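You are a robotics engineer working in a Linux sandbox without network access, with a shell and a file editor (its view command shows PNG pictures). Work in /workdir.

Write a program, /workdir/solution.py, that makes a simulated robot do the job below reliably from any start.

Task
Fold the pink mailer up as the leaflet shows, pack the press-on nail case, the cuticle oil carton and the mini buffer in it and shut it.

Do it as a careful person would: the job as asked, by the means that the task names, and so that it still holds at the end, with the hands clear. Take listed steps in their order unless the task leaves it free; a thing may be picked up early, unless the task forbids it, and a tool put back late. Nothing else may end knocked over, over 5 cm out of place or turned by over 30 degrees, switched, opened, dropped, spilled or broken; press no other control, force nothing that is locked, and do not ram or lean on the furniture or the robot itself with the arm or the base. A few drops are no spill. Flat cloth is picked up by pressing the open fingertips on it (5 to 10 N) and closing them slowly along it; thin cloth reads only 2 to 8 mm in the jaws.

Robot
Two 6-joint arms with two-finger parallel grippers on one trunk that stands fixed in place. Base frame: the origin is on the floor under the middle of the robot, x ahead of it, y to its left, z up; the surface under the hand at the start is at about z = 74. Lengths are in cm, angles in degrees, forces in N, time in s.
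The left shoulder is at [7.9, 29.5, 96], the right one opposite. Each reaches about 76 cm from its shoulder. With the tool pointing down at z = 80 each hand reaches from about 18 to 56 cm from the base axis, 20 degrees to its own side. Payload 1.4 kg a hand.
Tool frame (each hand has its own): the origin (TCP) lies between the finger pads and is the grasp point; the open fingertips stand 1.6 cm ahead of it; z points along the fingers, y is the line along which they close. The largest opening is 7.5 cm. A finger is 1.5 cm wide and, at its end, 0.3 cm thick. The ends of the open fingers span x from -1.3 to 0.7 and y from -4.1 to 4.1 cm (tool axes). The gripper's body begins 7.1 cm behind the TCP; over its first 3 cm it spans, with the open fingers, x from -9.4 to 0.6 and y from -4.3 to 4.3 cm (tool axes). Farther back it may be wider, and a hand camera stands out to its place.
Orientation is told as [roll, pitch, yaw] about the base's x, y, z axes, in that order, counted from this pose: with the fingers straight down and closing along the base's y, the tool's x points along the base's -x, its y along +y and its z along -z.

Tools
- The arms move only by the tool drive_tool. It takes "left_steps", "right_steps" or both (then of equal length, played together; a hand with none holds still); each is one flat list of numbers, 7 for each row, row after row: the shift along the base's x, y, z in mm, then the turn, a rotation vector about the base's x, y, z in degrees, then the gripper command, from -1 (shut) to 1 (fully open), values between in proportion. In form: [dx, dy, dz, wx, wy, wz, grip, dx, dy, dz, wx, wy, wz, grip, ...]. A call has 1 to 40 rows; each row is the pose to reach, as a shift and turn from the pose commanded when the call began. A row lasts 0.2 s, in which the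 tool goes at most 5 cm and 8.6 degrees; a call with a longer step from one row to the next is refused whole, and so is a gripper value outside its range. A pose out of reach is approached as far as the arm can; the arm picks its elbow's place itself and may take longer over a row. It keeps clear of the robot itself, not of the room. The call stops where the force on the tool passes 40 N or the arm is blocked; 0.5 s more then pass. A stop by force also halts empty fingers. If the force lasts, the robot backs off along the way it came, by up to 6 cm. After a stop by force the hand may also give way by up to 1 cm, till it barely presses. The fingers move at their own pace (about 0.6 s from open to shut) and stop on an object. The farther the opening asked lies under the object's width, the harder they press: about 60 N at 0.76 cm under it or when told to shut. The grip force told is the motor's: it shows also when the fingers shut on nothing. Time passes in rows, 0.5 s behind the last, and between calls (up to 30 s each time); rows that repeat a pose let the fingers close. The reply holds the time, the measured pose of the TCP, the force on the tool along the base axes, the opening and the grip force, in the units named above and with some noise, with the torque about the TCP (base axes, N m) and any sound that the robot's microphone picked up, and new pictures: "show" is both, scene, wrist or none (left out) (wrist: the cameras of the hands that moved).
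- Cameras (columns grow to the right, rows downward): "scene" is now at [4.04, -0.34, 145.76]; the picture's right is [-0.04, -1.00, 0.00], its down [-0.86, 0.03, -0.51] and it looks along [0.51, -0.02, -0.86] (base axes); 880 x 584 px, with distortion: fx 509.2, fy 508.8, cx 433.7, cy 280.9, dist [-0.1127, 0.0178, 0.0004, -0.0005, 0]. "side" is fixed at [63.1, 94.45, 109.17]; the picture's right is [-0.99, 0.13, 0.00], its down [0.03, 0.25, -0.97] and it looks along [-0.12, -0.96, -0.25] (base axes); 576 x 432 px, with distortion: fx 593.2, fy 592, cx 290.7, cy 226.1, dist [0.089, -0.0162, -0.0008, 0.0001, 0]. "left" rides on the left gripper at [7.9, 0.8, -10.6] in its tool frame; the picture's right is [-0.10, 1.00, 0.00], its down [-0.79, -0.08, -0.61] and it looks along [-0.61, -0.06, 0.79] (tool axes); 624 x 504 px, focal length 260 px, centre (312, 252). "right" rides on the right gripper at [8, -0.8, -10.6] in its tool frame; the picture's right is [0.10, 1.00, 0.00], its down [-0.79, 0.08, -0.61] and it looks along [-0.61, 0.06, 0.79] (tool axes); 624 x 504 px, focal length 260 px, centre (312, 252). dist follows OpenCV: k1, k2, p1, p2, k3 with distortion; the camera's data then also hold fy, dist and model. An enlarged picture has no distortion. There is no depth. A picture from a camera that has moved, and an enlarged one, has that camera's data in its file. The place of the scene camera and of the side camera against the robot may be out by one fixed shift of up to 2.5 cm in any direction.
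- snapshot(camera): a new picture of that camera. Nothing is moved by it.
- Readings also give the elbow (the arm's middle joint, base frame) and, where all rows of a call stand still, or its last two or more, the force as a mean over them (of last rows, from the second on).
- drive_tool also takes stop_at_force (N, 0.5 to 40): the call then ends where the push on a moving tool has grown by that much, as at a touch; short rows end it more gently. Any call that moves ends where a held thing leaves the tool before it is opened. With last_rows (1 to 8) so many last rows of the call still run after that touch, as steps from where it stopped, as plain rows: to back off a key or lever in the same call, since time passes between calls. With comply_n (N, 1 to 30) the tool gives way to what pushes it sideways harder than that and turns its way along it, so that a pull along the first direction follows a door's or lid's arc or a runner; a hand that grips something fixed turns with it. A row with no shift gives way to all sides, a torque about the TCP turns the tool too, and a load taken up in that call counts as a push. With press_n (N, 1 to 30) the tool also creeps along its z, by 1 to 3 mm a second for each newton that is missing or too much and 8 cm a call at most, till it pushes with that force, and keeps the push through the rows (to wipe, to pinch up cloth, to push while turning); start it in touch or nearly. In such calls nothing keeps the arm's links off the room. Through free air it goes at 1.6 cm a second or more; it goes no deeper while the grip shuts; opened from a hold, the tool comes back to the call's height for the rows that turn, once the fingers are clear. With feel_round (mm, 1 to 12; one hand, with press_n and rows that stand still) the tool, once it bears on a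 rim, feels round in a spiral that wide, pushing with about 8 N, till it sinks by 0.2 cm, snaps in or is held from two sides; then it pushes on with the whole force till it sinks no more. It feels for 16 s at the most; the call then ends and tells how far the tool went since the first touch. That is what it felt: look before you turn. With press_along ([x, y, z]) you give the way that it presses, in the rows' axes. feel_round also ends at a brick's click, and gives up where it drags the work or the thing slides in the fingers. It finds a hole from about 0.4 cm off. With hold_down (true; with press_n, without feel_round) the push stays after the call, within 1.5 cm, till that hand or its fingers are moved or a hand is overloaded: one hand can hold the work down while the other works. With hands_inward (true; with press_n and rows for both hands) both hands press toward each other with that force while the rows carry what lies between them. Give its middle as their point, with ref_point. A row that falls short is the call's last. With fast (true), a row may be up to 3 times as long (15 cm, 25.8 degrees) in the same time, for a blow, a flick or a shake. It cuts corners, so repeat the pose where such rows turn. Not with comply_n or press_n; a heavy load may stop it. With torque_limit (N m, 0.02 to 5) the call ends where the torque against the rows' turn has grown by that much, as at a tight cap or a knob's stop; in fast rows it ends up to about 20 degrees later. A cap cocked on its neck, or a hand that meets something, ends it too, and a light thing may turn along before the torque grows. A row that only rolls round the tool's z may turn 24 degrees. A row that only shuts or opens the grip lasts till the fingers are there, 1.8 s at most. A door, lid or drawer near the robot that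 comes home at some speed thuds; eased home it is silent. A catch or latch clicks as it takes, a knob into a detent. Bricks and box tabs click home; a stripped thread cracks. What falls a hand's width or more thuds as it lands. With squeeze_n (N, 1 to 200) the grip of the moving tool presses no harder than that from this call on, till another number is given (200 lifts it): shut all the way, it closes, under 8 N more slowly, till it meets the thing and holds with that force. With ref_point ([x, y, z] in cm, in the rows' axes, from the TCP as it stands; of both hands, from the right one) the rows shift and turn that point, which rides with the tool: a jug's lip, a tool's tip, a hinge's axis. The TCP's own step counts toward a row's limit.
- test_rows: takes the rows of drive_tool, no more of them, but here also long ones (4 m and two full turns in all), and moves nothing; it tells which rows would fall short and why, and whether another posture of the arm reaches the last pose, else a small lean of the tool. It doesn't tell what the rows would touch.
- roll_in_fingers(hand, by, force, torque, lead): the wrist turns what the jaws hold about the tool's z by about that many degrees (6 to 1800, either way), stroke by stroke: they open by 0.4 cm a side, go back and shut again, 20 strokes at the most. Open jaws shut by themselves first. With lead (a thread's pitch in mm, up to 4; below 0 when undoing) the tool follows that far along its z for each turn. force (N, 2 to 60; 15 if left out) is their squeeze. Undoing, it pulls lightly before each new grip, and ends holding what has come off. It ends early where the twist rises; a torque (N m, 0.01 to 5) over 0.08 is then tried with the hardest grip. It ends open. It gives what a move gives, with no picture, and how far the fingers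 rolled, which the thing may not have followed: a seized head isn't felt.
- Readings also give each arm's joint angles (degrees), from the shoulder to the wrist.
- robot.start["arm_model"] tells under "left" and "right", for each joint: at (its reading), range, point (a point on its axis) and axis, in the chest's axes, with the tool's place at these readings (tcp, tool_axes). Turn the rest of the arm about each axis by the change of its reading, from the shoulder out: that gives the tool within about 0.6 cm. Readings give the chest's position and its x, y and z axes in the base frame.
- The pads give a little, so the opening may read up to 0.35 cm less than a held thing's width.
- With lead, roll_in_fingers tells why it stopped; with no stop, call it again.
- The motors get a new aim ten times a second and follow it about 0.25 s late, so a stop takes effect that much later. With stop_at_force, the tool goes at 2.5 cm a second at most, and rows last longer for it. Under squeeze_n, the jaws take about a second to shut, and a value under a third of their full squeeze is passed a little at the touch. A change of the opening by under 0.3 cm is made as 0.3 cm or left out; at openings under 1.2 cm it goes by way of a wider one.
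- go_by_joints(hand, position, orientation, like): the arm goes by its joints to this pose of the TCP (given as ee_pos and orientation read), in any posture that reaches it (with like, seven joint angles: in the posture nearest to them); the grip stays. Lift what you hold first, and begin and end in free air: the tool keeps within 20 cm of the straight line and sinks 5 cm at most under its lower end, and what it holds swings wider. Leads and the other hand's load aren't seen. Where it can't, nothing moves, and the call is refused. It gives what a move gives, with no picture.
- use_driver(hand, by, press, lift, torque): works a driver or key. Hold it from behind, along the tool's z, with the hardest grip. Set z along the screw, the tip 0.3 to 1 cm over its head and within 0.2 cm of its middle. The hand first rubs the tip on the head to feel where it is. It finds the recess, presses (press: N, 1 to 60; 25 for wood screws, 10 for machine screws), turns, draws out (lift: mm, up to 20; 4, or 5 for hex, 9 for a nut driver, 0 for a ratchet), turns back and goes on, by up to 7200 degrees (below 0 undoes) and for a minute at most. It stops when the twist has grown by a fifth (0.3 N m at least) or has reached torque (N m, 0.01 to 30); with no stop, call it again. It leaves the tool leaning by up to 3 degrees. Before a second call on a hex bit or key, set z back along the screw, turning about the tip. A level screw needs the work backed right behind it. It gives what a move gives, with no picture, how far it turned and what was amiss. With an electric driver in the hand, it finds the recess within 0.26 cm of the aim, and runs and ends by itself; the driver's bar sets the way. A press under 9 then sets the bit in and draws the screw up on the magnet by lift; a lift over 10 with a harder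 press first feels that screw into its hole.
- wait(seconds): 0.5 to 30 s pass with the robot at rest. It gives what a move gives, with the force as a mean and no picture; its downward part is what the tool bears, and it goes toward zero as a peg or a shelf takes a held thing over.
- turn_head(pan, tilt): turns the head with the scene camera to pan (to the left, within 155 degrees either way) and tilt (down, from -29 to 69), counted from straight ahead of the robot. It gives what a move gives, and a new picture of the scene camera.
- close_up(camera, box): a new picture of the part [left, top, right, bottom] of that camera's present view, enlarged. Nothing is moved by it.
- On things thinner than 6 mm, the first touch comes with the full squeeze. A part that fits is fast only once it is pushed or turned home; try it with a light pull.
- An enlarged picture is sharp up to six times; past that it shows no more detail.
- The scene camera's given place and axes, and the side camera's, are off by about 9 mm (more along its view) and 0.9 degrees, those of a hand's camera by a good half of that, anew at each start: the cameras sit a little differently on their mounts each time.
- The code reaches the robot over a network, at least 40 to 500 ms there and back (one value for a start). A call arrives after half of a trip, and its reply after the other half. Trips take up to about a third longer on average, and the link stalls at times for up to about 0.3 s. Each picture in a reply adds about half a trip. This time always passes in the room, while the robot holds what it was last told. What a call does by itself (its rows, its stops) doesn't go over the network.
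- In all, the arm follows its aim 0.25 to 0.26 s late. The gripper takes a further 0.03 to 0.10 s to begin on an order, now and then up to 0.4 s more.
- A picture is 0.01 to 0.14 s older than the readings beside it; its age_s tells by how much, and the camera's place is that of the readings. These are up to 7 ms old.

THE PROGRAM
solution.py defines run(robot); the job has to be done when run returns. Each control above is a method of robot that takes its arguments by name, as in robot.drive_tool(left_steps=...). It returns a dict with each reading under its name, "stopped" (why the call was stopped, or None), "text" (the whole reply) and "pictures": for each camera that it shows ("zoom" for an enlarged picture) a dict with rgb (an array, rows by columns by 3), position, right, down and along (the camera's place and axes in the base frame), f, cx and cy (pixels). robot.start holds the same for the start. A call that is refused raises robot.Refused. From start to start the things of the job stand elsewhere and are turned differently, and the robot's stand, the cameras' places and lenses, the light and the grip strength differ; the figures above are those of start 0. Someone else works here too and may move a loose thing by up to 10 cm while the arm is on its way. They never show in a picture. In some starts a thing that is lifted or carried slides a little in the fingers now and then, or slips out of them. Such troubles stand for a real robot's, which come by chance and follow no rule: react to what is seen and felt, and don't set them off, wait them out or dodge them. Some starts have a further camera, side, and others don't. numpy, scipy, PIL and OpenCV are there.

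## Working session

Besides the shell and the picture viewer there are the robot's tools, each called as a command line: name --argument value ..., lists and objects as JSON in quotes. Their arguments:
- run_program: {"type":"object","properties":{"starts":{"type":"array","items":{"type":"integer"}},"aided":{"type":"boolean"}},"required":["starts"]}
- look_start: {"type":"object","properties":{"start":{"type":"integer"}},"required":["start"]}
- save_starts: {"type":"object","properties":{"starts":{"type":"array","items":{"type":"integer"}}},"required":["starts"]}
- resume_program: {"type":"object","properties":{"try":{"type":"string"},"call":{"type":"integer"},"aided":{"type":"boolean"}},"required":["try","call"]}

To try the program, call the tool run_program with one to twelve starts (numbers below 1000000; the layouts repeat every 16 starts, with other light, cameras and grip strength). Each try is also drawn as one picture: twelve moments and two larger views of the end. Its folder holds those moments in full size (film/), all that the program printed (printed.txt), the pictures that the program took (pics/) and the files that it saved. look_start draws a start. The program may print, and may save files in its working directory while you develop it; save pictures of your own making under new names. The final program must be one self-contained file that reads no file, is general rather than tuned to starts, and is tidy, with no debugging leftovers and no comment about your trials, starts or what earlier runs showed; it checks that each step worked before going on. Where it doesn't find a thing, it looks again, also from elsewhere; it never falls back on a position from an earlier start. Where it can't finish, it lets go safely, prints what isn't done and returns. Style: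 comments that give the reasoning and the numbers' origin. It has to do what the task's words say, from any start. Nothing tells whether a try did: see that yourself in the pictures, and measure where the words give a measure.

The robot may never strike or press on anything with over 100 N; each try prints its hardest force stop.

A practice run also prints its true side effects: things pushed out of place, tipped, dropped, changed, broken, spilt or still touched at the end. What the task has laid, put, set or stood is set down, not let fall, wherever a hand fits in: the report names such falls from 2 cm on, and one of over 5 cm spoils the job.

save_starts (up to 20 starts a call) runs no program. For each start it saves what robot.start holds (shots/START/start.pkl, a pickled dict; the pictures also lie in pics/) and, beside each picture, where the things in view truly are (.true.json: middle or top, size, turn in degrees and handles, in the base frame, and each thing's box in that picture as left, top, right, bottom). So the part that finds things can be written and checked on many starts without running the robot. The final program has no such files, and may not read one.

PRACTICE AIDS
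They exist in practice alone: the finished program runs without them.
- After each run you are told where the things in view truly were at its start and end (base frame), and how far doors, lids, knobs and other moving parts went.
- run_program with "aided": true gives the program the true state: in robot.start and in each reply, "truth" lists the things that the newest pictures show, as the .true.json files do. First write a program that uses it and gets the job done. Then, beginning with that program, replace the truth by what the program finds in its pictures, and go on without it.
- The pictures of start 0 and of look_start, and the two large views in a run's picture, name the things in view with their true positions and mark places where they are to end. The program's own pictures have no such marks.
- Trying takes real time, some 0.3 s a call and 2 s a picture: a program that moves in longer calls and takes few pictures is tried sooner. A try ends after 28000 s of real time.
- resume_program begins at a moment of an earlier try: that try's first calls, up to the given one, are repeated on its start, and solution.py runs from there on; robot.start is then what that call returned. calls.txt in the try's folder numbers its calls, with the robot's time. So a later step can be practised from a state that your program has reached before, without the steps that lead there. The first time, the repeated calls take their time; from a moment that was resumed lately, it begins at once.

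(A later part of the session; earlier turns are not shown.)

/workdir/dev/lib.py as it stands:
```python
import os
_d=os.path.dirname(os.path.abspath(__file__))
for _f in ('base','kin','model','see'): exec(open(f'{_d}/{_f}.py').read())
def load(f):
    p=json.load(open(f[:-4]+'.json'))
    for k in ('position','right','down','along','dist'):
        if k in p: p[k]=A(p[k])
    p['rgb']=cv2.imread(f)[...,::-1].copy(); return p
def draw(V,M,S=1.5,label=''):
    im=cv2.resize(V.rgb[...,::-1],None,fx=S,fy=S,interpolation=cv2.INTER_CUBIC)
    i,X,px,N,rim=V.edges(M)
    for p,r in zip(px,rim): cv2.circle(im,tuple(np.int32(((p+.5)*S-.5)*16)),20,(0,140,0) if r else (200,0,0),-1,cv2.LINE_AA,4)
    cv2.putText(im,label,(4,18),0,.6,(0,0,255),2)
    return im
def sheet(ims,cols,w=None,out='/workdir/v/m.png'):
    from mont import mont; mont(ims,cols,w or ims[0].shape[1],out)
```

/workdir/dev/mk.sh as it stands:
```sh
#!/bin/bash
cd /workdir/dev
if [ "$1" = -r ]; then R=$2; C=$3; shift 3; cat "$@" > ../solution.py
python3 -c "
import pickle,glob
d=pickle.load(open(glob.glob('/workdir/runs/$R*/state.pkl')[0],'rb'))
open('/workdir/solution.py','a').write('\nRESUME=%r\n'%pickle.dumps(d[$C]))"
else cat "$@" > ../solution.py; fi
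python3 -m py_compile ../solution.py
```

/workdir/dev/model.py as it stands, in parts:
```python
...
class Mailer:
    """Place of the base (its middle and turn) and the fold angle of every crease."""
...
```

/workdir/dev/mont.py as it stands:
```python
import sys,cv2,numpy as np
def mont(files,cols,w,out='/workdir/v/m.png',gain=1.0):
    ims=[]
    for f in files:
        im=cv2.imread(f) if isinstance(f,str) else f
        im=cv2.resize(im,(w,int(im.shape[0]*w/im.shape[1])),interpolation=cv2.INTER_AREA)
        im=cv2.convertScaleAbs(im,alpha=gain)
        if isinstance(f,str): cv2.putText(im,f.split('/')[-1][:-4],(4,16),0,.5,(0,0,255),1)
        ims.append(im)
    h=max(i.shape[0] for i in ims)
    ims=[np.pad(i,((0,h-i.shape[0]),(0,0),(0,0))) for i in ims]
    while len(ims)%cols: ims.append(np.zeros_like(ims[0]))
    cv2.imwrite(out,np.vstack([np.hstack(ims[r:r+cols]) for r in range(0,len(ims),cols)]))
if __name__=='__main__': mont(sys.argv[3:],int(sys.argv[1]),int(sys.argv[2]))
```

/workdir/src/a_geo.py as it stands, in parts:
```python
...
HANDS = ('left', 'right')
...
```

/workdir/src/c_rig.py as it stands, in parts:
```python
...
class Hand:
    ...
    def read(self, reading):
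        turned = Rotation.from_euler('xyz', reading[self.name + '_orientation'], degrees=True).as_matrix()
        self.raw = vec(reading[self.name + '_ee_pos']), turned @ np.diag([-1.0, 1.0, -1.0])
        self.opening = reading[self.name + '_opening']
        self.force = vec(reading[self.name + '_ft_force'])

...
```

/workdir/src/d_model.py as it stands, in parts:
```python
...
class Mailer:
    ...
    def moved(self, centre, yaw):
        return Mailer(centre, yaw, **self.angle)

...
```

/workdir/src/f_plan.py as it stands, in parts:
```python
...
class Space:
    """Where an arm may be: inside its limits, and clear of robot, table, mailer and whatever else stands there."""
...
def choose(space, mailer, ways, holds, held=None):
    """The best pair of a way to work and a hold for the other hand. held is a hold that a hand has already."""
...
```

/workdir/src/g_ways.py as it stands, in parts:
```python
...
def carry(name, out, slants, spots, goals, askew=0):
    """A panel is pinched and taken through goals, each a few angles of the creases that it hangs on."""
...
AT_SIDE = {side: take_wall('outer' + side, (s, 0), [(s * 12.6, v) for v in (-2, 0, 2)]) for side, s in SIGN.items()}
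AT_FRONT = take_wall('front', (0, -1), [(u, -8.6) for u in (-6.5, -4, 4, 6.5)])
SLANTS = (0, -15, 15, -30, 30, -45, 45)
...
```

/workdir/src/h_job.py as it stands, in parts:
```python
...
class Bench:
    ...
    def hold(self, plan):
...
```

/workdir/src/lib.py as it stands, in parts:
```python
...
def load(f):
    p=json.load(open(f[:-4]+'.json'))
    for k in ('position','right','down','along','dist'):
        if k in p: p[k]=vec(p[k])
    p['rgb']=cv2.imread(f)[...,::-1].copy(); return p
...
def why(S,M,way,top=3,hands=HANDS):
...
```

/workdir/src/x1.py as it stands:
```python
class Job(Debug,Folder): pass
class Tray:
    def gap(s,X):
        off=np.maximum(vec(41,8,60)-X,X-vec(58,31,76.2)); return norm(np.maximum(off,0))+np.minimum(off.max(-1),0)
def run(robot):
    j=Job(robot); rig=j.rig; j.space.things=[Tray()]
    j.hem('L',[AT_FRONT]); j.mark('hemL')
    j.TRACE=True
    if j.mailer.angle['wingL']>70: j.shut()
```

View /workdir/v/m.png

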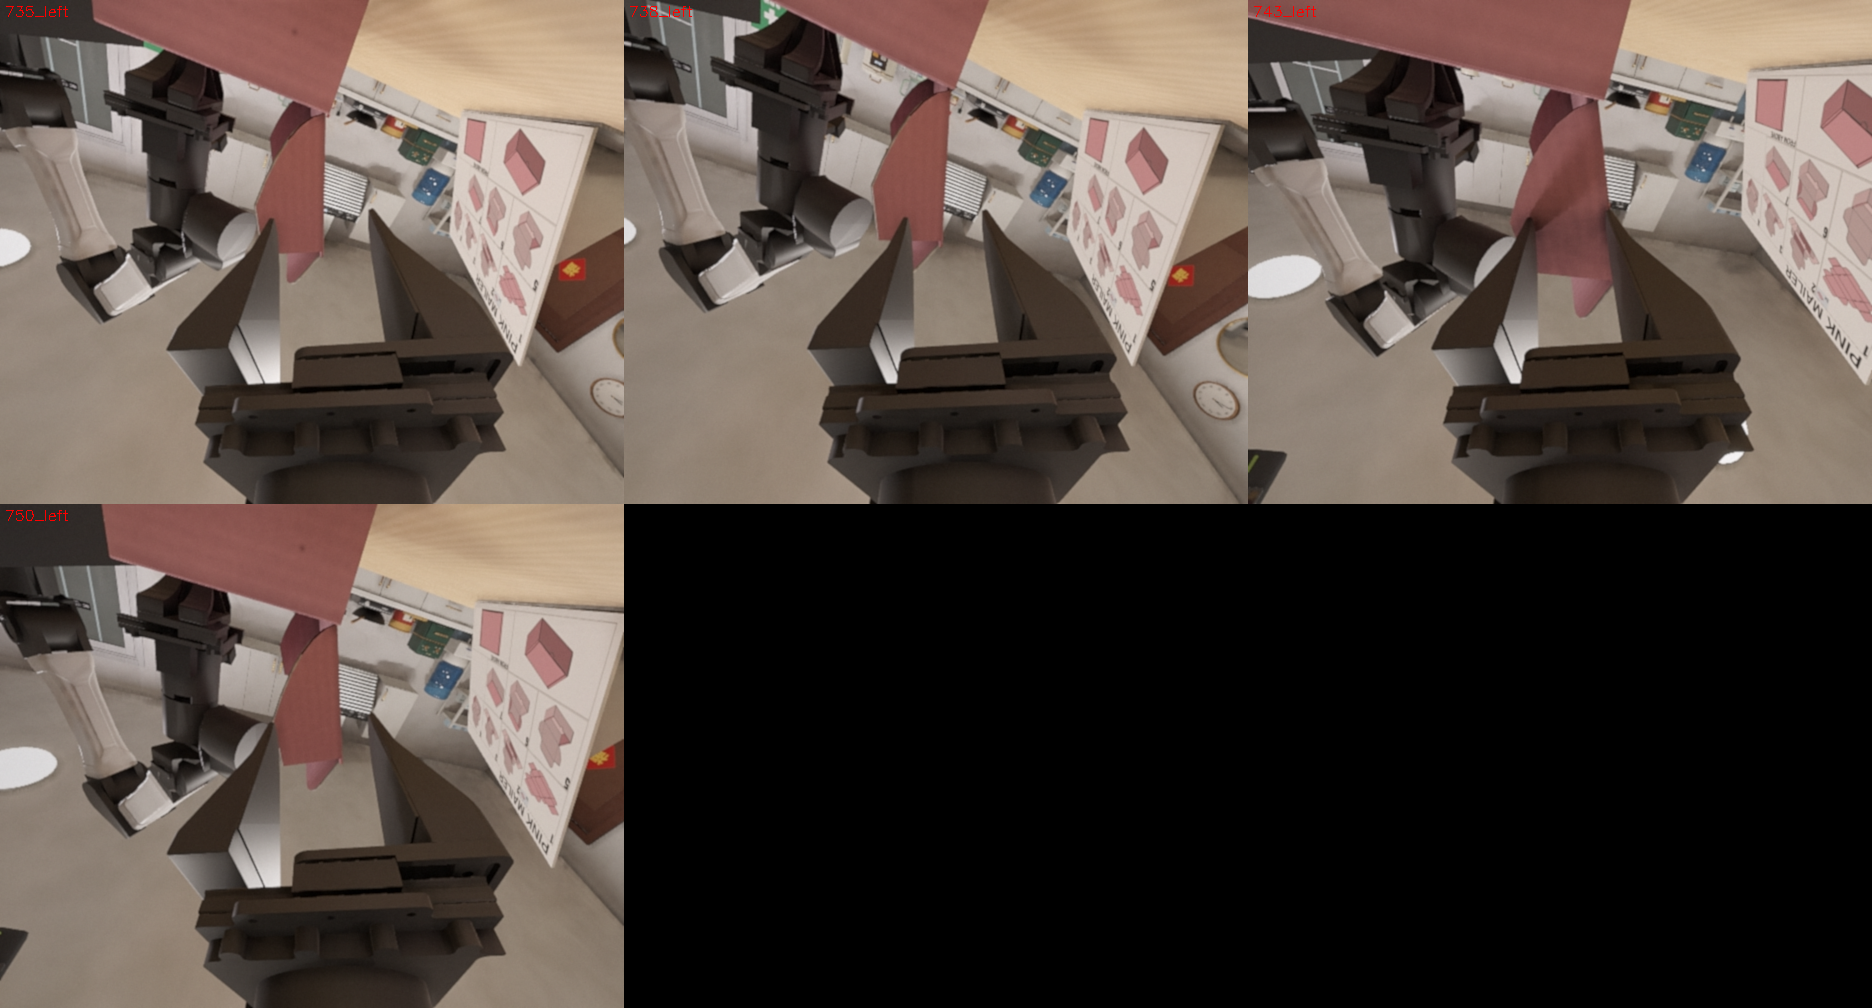

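```bash
cd /workdir; python3 dev/mont.py 4 400 runs/090_start3/fit687.jpg $(ls runs/090_start3/pics/*right.png | tail -9 | head -7)
```

```text
(no output)
```

View /workdir/v/m.png

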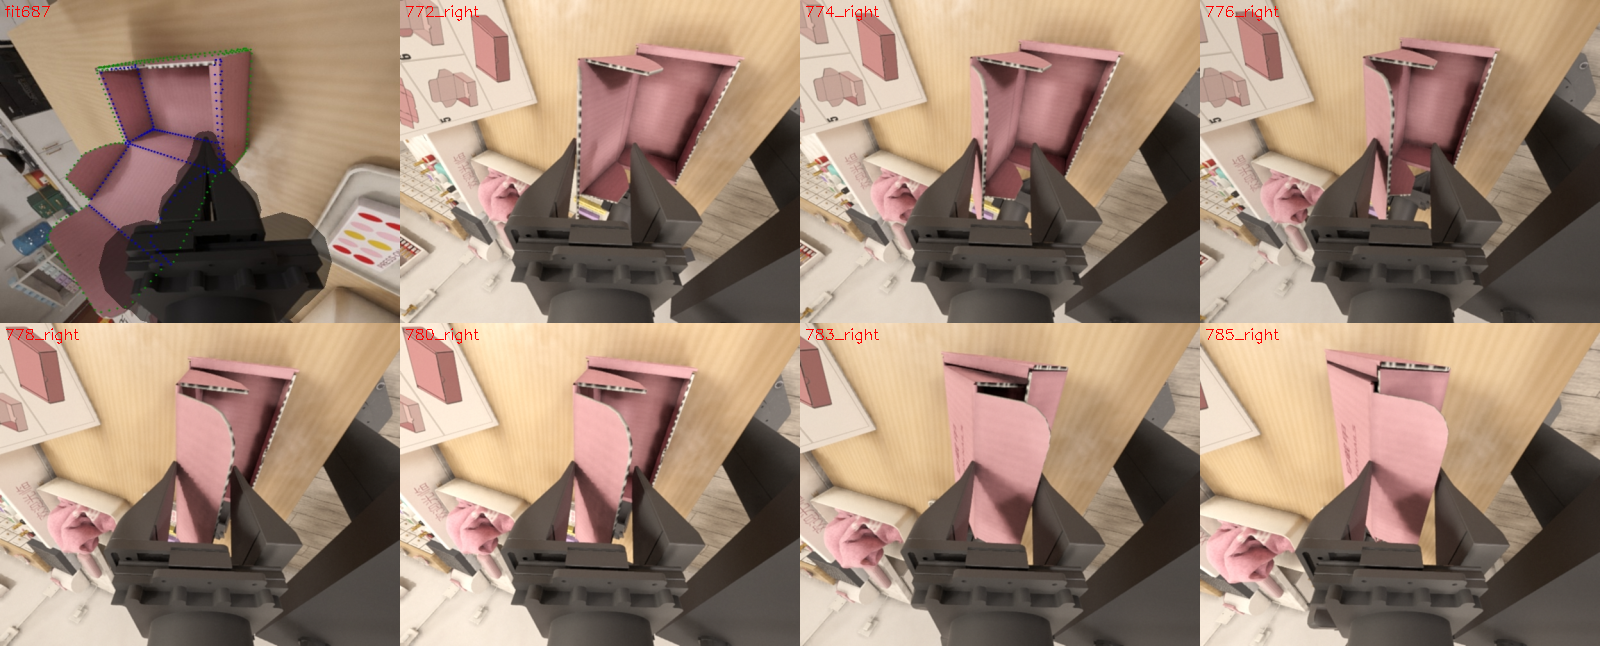

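```bash
cd /workdir/src
cat > t.py <<'EOF'
from lib import *
exec(open('x1.py').read().split('\n',1)[1])
st=pickle.loads(pickle.load(open('../runs/090_start3/state.pkl','rb'))[680]); M0=Mailer(*st['mailer'][:2],**st['mailer'][2]); S=Space(); S.things=[Tray()]
S.skew={h:st['hands'][h]['turn'] for h in HANDS}
for M in (M0,M0.moved((42,-12),-100)):
 for g in ([{'lid':-55,'tuck':128},{'lid':22,'tuck':55}],):
  w=carry('tuck',(0,1),SLANTS,[(u,25.6) for u in (-4,0,4)],g,0)
  p=choose(S,M,[w],[AT_FRONT,*AT_SIDE.values()]); print(p and (p.room,p.hand,p.hold.way.touching)); why(S,M,w,2)
EOF
python3 t.py
```

```text
None
   l 37 z [ 0.7  0.1 -0.7] x [-0.7  0.1 -0.7] [ 0.  25.6] tuck 0.6@2[-0  1 -5.] wingL 1.4@5[-1 -3 -8.] lid 3.0@5[ 0 -0  1.]
   l 38 z [ 0.7  0.1 -0.7] x [-0.7  0.1 -0.7] [ 4.  25.6] reach 0.5@1 wingL 0.5@5[  5   0 -12.] tuck 0.6@2[-0  1 -5.]
   r 10 z [-0.3  0.1 -1. ] x [ 1.   0.  -0.3] [ 0.  25.6] J3 1.5@8 J4 1.5@0 tuck 2.7@2[-0  1 -5.]
   r 9 z [-0.3  0.1 -1. ] x [ 1.   0.  -0.3] [-4.  25.6] J4 1.0@0 wingL 1.1@5[-6  1 -5.] wingR 2.7@5[  8   0 -12.]
None
   l 39 z [ 0.7  0.1 -0.7] x [ 0.7 -0.1  0.7] [-4.  25.6] wingL -1.6@5[-0  1 -5.] reach -0.8@0 J6 1.4@3
   l 40 z [ 0.7  0.1 -0.7] x [ 0.7 -0.1  0.7] [ 0.  25.6] reach -1.8@1 wingL -1.6@5[-3  3 -8.] lid -0.5@5[-6  1 -5.]
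   r 22 z [-0.5  0.1 -0.9] x [ 0.9  0.1 -0.5] [ 0.  25.6] J4 1.4@8 tuck 1.9@5[-0  1 -5.] lid 3.2@5[0 0 1.]
   r 11 z [-0.3  0.1 -1. ] x [ 1.   0.  -0.3] [ 4.  25.6] J4 1.3@0 J3 2.2@8 wingR 2.7@5[-1  3 -8.]
```

```bash
cd /workdir; ls src; wc -l src/*.py; cat src/mk.sh
```

```text
a_geo.py
b_arm.py
c_rig.py
d_model.py
e.py
e_see.py
f_plan.py
g_ways.py
h_job.py
i_fold.py
lib.py
mk.sh
sub.py
t.py
x1.py
x2.py
z_debug.py
   84 src/a_geo.py
  105 src/b_arm.py
  142 src/c_rig.py
  119 src/d_model.py
   11 src/e.py
  173 src/e_see.py
  165 src/f_plan.py
  272 src/g_ways.py
  109 src/h_job.py
  229 src/i_fold.py
   29 src/lib.py
    4 src/sub.py
    8 src/t.py
    9 src/x1.py
   25 src/x2.py
   78 src/z_debug.py
 1562 total
#!/bin/bash
# mk.sh [-r RUN CALL] extra files...   (core files a_..p_ are always included)
cd /workdir/src
R=; if [ "$1" = -r ]; then R=$2; C=$3; shift 3; fi
cat [a-p]_*.py "$@" > ../solution.py
[ -n "$R" ] && python3 -c "
import pickle,glob
d=pickle.load(open(glob.glob('/workdir/runs/$R*/state.pkl')[0],'rb'))
open('/workdir/solution.py','a').write('\nRESUME=%r\n'%d[$C])"
python3 -m py_compile ../solution.py
```

```bash
cd /workdir/src; cat a_geo.py b_arm.py c_rig.py
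```

```text
from collections import namedtuple
from itertools import product

import cv2
import numpy as np
from scipy.optimize import least_squares
from scipy.spatial.transform import Rotation

# ---------------------------------------------------------------- geometry (cm, degrees, N)

TABLE = 74.0
UP, ZERO = np.array([0.0, 0.0, 1.0]), np.zeros(3)
HANDS = ('left', 'right')
OTHER = {'left': 'right', 'right': 'left'}


def vec(*a):
    return np.array(a[0] if len(a) == 1 else a, float)


def norm(v):
    return np.linalg.norm(v, axis=-1)


def unit(v):
    return vec(v) / (norm(v)[..., None] + 1e-12)


def dot(a, b):
    return (a * b).sum(-1)


def cos(deg):
    return np.cos(np.radians(deg))


def sin(deg):
    return np.sin(np.radians(deg))


def atan2(y, x):
    return np.degrees(np.arctan2(y, x))


def wrap(deg, period=360):
    return (deg + period / 2) % period - period / 2


def spin(w):
    """The rotation matrix of a rotation vector."""
    return Rotation.from_rotvec(w, degrees=True).as_matrix()


def rot(axis, deg):
    return spin(unit(axis) * deg)


def rotvec(R):
    return Rotation.from_matrix(R).as_rotvec(degrees=True)


def axes(z, x):
    """Tool axes with the fingers along z and the camera's side as near to x as can be."""
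    z = unit(z)
    x = unit(x - z * dot(x, z)[..., None])
    return np.stack([x, np.cross(z, x), z], -1)


def project(cam, P):
    P = np.atleast_2d(P) - cam['position']
    depth = P @ cam['along']
    x, y = P @ cam['right'] / depth, P @ cam['down'] / depth
    if 'dist' in cam:
        k1, k2, p1, p2, k3 = cam['dist']
        r = x * x + y * y
        k = 1 + k1 * r + k2 * r * r + k3 * r ** 3
        x, y = x * k + 2 * p1 * x * y + p2 * (r + 2 * x * x), y * k + p1 * (r + 2 * y * y) + 2 * p2 * x * y
    return np.stack([cam['f'] * x + cam['cx'], cam.get('fy', cam['f']) * y + cam['cy']], -1)


class Failed(Exception):
    """A step did not work; the text says which."""


# ---------------------------------------------------------------- the arms

# Link lengths and joint ranges as robot.start['arm_model'] gives them; the left arm mirrors the right.
MIRROR = {'right': 1, 'left': -1}
FOOT = {'right': vec(6, -30, 96), 'left': vec(6, 30, 96)}
UPPER_ARM, FOREARM, FOREARM_BEND, WRIST = 26.4, 25.22, 13.76, 7.39
TCP_FROM_WRIST = vec(4.39, 0, 16.63)
RANGES = vec([(-148, 173), (-88, 118), (2, 175), (-88, 88), (2, 178), (-118, 118)])
STIFFNESS = vec(75, 75, 78, 12, 13, 12)  # N m a radian: the joints' torque over their lag while the hand presses
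TIP = 1.6
WIDE = 7.5


def arm_plane(azimuth):
    """The way out from the shoulder, and the way across the arm's plane."""
    out = np.stack([cos(azimuth), sin(azimuth), 0 * azimuth], -1)
    return out, np.cross(UP, out)


def dipped(out, deg):
    return out * cos(deg)[..., None] - UP * sin(deg)[..., None]


def ik(hand, P, R):
    """Joint angles for TCP poses, the degrees left to the nearest limit, and shoulder, elbow and wrist joints."""
    wrist = P - R @ TCP_FROM_WRIST
    azimuth = atan2(wrist[..., 1] - FOOT[hand][1], wrist[..., 0] - FOOT[hand][0])
    out, across = arm_plane(azimuth)
    x, z = R[..., 0], R[..., 2]
    pitch = atan2(-z[..., 2], dot(z, out))
    swing = np.degrees(np.arcsin(np.clip(dot(z, across), -1, 1)))
    shoulder, knuckle = FOOT[hand] + 2 * out, wrist - WRIST * dipped(out, pitch)
    span = norm(knuckle - shoulder)

    def angle_between(a, b, opposite):
        return np.degrees(np.arccos(np.clip((a * a + b * b - opposite ** 2) / (2 * a * b), -1, 1)))
    q2 = 90 - atan2((knuckle - shoulder)[..., 2], dot(knuckle - shoulder, out)) - angle_between(UPPER_ARM, span, FOREARM)
    q3 = 180 - angle_between(UPPER_ARM, FOREARM, span) + FOREARM_BEND
    x0, m = -dipped(out, pitch - 90), MIRROR[hand]
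    q = np.stack([m * azimuth, q2, q3, pitch - q2 - q3 + 90, 90 - m * swing, m * atan2(dot(np.cross(x0, x), z), dot(x0, x))], -1)
    # A straight elbow is a limit too: a centimetre of reach left counts as 8 degrees.
    margin = np.minimum(np.minimum(q - RANGES[:, 0], RANGES[:, 1] - q).min(-1), 8 * (UPPER_ARM + FOREARM - span))
    return q, margin, (shoulder, shoulder + UPPER_ARM * dipped(out, q2 - 90), knuckle, wrist)


def fk(hand, q):
    m = MIRROR[hand]
    out, across = arm_plane(m * q[..., 0])
    forearm = q[..., 1] + q[..., 2] - 90
    pitch, swing, roll = forearm + q[..., 3], (m * (90 - q[..., 4]))[..., None], m * q[..., 5:]
    wrist = (FOOT[hand] + 2 * out + UPPER_ARM * dipped(out, q[..., 1] - 90)
             + FOREARM * dipped(out, forearm - FOREARM_BEND) + WRIST * dipped(out, pitch))
    z, x0 = dipped(out, pitch) * cos(swing) + across * sin(swing), -dipped(out, pitch - 90)
    R = axes(z, x0 * cos(roll) + np.cross(z, x0) * sin(roll))
    return wrist + R @ TCP_FROM_WRIST, R


def give(hand, q, push):
    """By how many degrees the joints yield when the fingertips push with a force."""
    P, R = fk(hand, q[..., None, :] + 0.1 * np.eye(7, 6))
    tips = P + TIP * R[..., 2]
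    levers = (tips[..., :6, :] - tips[..., 6:, :]) / 100 / np.radians(0.1)
    return np.degrees(dot(levers, push[..., None, :]) / STIFFNESS)


def hand_balls():
    """Balls that fill a hand, as the pictures show it: x, y, z, radius, and the side to which each opens."""
    # A finger is a plate that widens at 45 degrees away from the camera, toward its 'heel', and thickens to 2.4 cm.
    # Along its rim the balls lie so close that no card fits between them.
    plate = [(.4, 1.4), (.35, .6), (.25, -.35), (.15, -1.45), (0, -2.9), (-.4, -4.9),
             (-.45, 1.4), (-.95, .85), (-1.5, .2), (-2.15, -.55), (-2.85, -1.35), (-3.55, -2.3), (-4.6, -3.5), (-6.4, -4.7), (-8.6, -5.4),
             (-1.7, -2.4), (-2.6, -4.4)]
    radii = np.interp([-z for _, z in plate], (-1.6, 1.2, 5.5), (.18, .38, 1.2))
    balls = [(x, s * r, z, r, s) for (x, z), r in zip(plate, radii) for s in (-1, 1)]
    fingers = len(balls)
    balls += [(x, y, -7.5, 1.4, 0) for x in (-.7, -3.3, -5.9, -8.5) for y in (-3, -1, 1, 3)]
    balls += [(-4.4, 0, z, 3, 0) for z in (-10.5, -13, -15.5, -18)]
    balls += [(8.5, 0, -12, 2.3, 0), (5, 0, -12.4, .9, 0), (3, 0, -12.4, .9, 0), (1, 0, -12.4, .9, 0)]
    return vec(balls), fingers


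BALLS, FINGER_BALLS = hand_balls()


def body(hand, P, R, opening):
    """Middles and radii of balls that fill hand and arm, and the degrees left to the joints' limits."""
    _, margin, (shoulder, elbow, knuckle, wrist) = ik(hand, P, R)
    local = BALLS[:, :3] + (np.asarray(opening)[..., None] * BALLS[:, 4] / 2)[..., None] * vec(0, 1, 0)
    back = unit(np.cross(wrist - knuckle, np.cross(UP, wrist - FOOT[hand])))
    arm = [wrist + 5.5 * back, knuckle + 4 * back] + [knuckle + (elbow - knuckle) * k for k in np.linspace(0, 1, 6)]
    arm.append((shoulder + elbow) / 2)
    X = np.concatenate([P[..., None, :] + local @ np.swapaxes(R, -1, -2), np.stack(arm, -2)], -2)
    return X, np.r_[BALLS[:, 3], 3.4, 3.4, 4.2, 4.2, 4.4, 4.6, 5, 5.5, 5.5], margin


def fingertip(R, opening, toward):
    """From the TCP to the end of the gripping face of the finger that is farther toward a direction."""
    return R[..., 2] * TIP + R[..., 1] * (np.sign(dot(R[..., 1], toward)) * opening / 2)[..., None]


def corner_drop(R):
    """How far the lower corner of a leaning finger's 1.2 cm wide end lies under its middle."""
    return 0.6 * np.abs(R[..., 2, 0])[..., None] * UP


# ---------------------------------------------------------------- moving

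# Friction stops each joint this far short of its aim (read off aim and arrival in free moves, less a sixth).
SLACK = vec(0.28, 1.15, 0.85, 1.1, 1.0, 0.9)
# A pose to reach (None keeps the last), the force of the fingertips there, and the mailer as it then is.
Step = namedtuple('Step', 'p R jaws push mailer', defaults=(None, None, None, ZERO, None))


def in_small_steps(steps):
    """The same path with a step about every millimetre."""
    path = [steps[0]]
    for a, b in zip(steps, steps[1:]):
        turn, n = rotvec(b.R @ a.R.T), int(10 * norm(b.p - a.p)) + 1
        path += [Step(a.p + k * (b.p - a.p), spin(k * turn) @ a.R, a.jaws + k * (b.jaws - a.jaws), a.push + k * (b.push - a.push), b.mailer)
                 for k in np.arange(1, n + 1) / n]
    return path


class Hand:
    """What is known of one hand. Poses are true ones: readings put right by what its camera last saw."""

    def __init__(self, name, reading):
        self.name = name
        self.shift, self.turn = np.zeros(3), np.eye(3)
        self.mounts = []
        self.holding = None
        self.read(reading)
        self.jaws = self.opening
        self.resume()

    def read(self, reading):
        turned = Rotation.from_euler('xyz', reading[self.name + '_orientation'], degrees=True).as_matrix()
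        self.raw = vec(reading[self.name + '_ee_pos']), turned @ np.diag([-1.0, 1.0, -1.0])
        self.opening = reading[self.name + '_opening']
        self.force = vec(reading[self.name + '_ft_force'])

    def resume(self):
        """After a stop the robot's aim is where the hand is."""
        self.joints, self.heading, self.push = ik(self.name, *self.raw)[0], np.zeros(6), ZERO

    @property
    def pose(self):
        return self.raw[0] + self.shift, self.turn @ self.raw[1]

    @property
    def aim(self):
        p, R = fk(self.name, self.joints)
        return p + self.shift, self.turn @ R

    def command(self, p, R, push):
        q = ik(self.name, p - self.shift, self.turn.T @ R)[0]
        self.heading = np.clip(self.heading + (q - self.joints) / 0.15, -1, 1)
        self.joints, self.push = q, push
        return self.commanded()

    def commanded(self):
        """Each joint is led by its slack and by what it yields to the push, so that the hand keeps its pose."""
        return fk(self.name, self.joints + SLACK * self.heading + give(self.name, self.joints, self.push))


class Rig:
    """The robot's calls, and the newest readings."""

    def __init__(self, robot):
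        self.robot = robot
        self.hands = {name: Hand(name, robot.start) for name in HANDS}
        self.reply = robot.start

    def call(self, name, **args):
        self.reply = getattr(self.robot, name)(**args)
        for hand in self.hands.values():
            if hand.name + '_ee_pos' in self.reply:
                hand.read(self.reply)
        return self.reply

    def picture(self, camera):
        return self.call('snapshot', camera=camera)['pictures'][camera]

    def move(self, name, steps, stride=2.5, rest=0, **options):
        """Drive through steps, by stride cm a row at most; 3.5 N of push are a centimetre. True if nothing stopped the hand."""
        hand = self.hands[name]
        rows = [(*hand.commanded(), 0)]
        for step in steps:
            (p, R), push = hand.aim, hand.push
            shift, turn = (ZERO if step.p is None else step.p - p), (ZERO if step.R is None else rotvec(step.R @ R.T))
            hand.jaws = hand.jaws if step.jaws is None else step.jaws
            n = int(max(norm(shift + (step.push - push) / 3.5) / stride, norm(turn) / 7) - 1e-3) + 1
            for k in np.arange(1, n + 1) / n:
                (a, Ra, _), (b, Rb) = rows[-1], hand.command(p + shift * k, spin(turn * k) @ R, push + (step.push - push) * k)
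                w = rotvec(Rb @ Ra.T)
                parts = int(max(norm(b - a) / 4.9, norm(w) / 8.5)) + 1
                rows += [(a + (b - a) * j, spin(w * j) @ Ra, hand.jaws) for j in np.arange(1, parts + 1) / parts]
        rows += rows[-1:] * rest
        for first in range(0, len(rows) - 1, 40):
            p0, R0, _ = rows[first]
            numbers = [float(v) for p, R, jaws in rows[first + 1:first + 41]
                       for v in (*(10 * (p - p0)), *rotvec(R @ R0.T), np.clip(2 * jaws / WIDE - 1, -1, 1))]
            reply = self.call('drive_tool', **{name + '_steps': numbers}, **options)
            if reply['stopped'] or 'out of reach' in reply['text']:
                hand.resume()
                return False
        return True

    def go(self, name, p=None, R=None, jaws=None, push=ZERO, **options):
        return self.move(name, [Step(p, R, jaws, push)], **options)

    def follow(self, name, steps, pace=1.3, most=4.5):
        """Work along a path against a load that is only roughly known. True if the hand got to its end.

        The aim gains a pace with each call, but in the direction that the path has where the lagging hand truly is.
        """
        hand, path = self.hands[name], in_small_steps(steps)
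        P = vec([step.p for step in path])
        along = np.r_[0, np.cumsum(norm(np.diff(P, axis=0)))]
        tangents, i, lag, aside = unit(np.gradient(P, axis=0)), 0, 0.0, np.zeros(3)
        while along[-1] - along[i] > 0.25:
            k = min(np.searchsorted(along, along[i] + pace), len(P) - 1)
            step = path[k]._replace(p=P[k] + lag * tangents[k] + aside, jaws=max(path[i].jaws, path[k].jaws))
            if lag > most or not self.move(name, [step], stride=0.7):
                return False
            i += np.argmin(norm(P[i:k + 25] - hand.pose[0]))
            lag += max(along[k] - along[i], 0.3) if k == len(P) - 1 else along[k] - along[i]
            aside += 0.6 * (P[i] - hand.pose[0])
            aside -= tangents[i] * (aside @ tangents[i])
            aside *= min(1, 2.5 / (norm(aside) + 1e-9))
            self.trace(name, path[i], lag, norm(aside))
        return True

    def trace(self, *a):
        pass

    def settle(self, name, step, within=0.2, tries=2):
        """Add what the hand still lacks of a pose to its aim."""
        hand = self.hands[name]
        for _ in range(tries):
            p, R = hand.pose
            error = rotvec(step.R @ R.T)
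            if norm(step.p - p) < within and norm(error) < 2.5:
                break
            self.go(name, hand.aim[0] + 0.9 * (step.p - p), spin(0.7 * error) @ hand.aim[1], push=hand.push)
```

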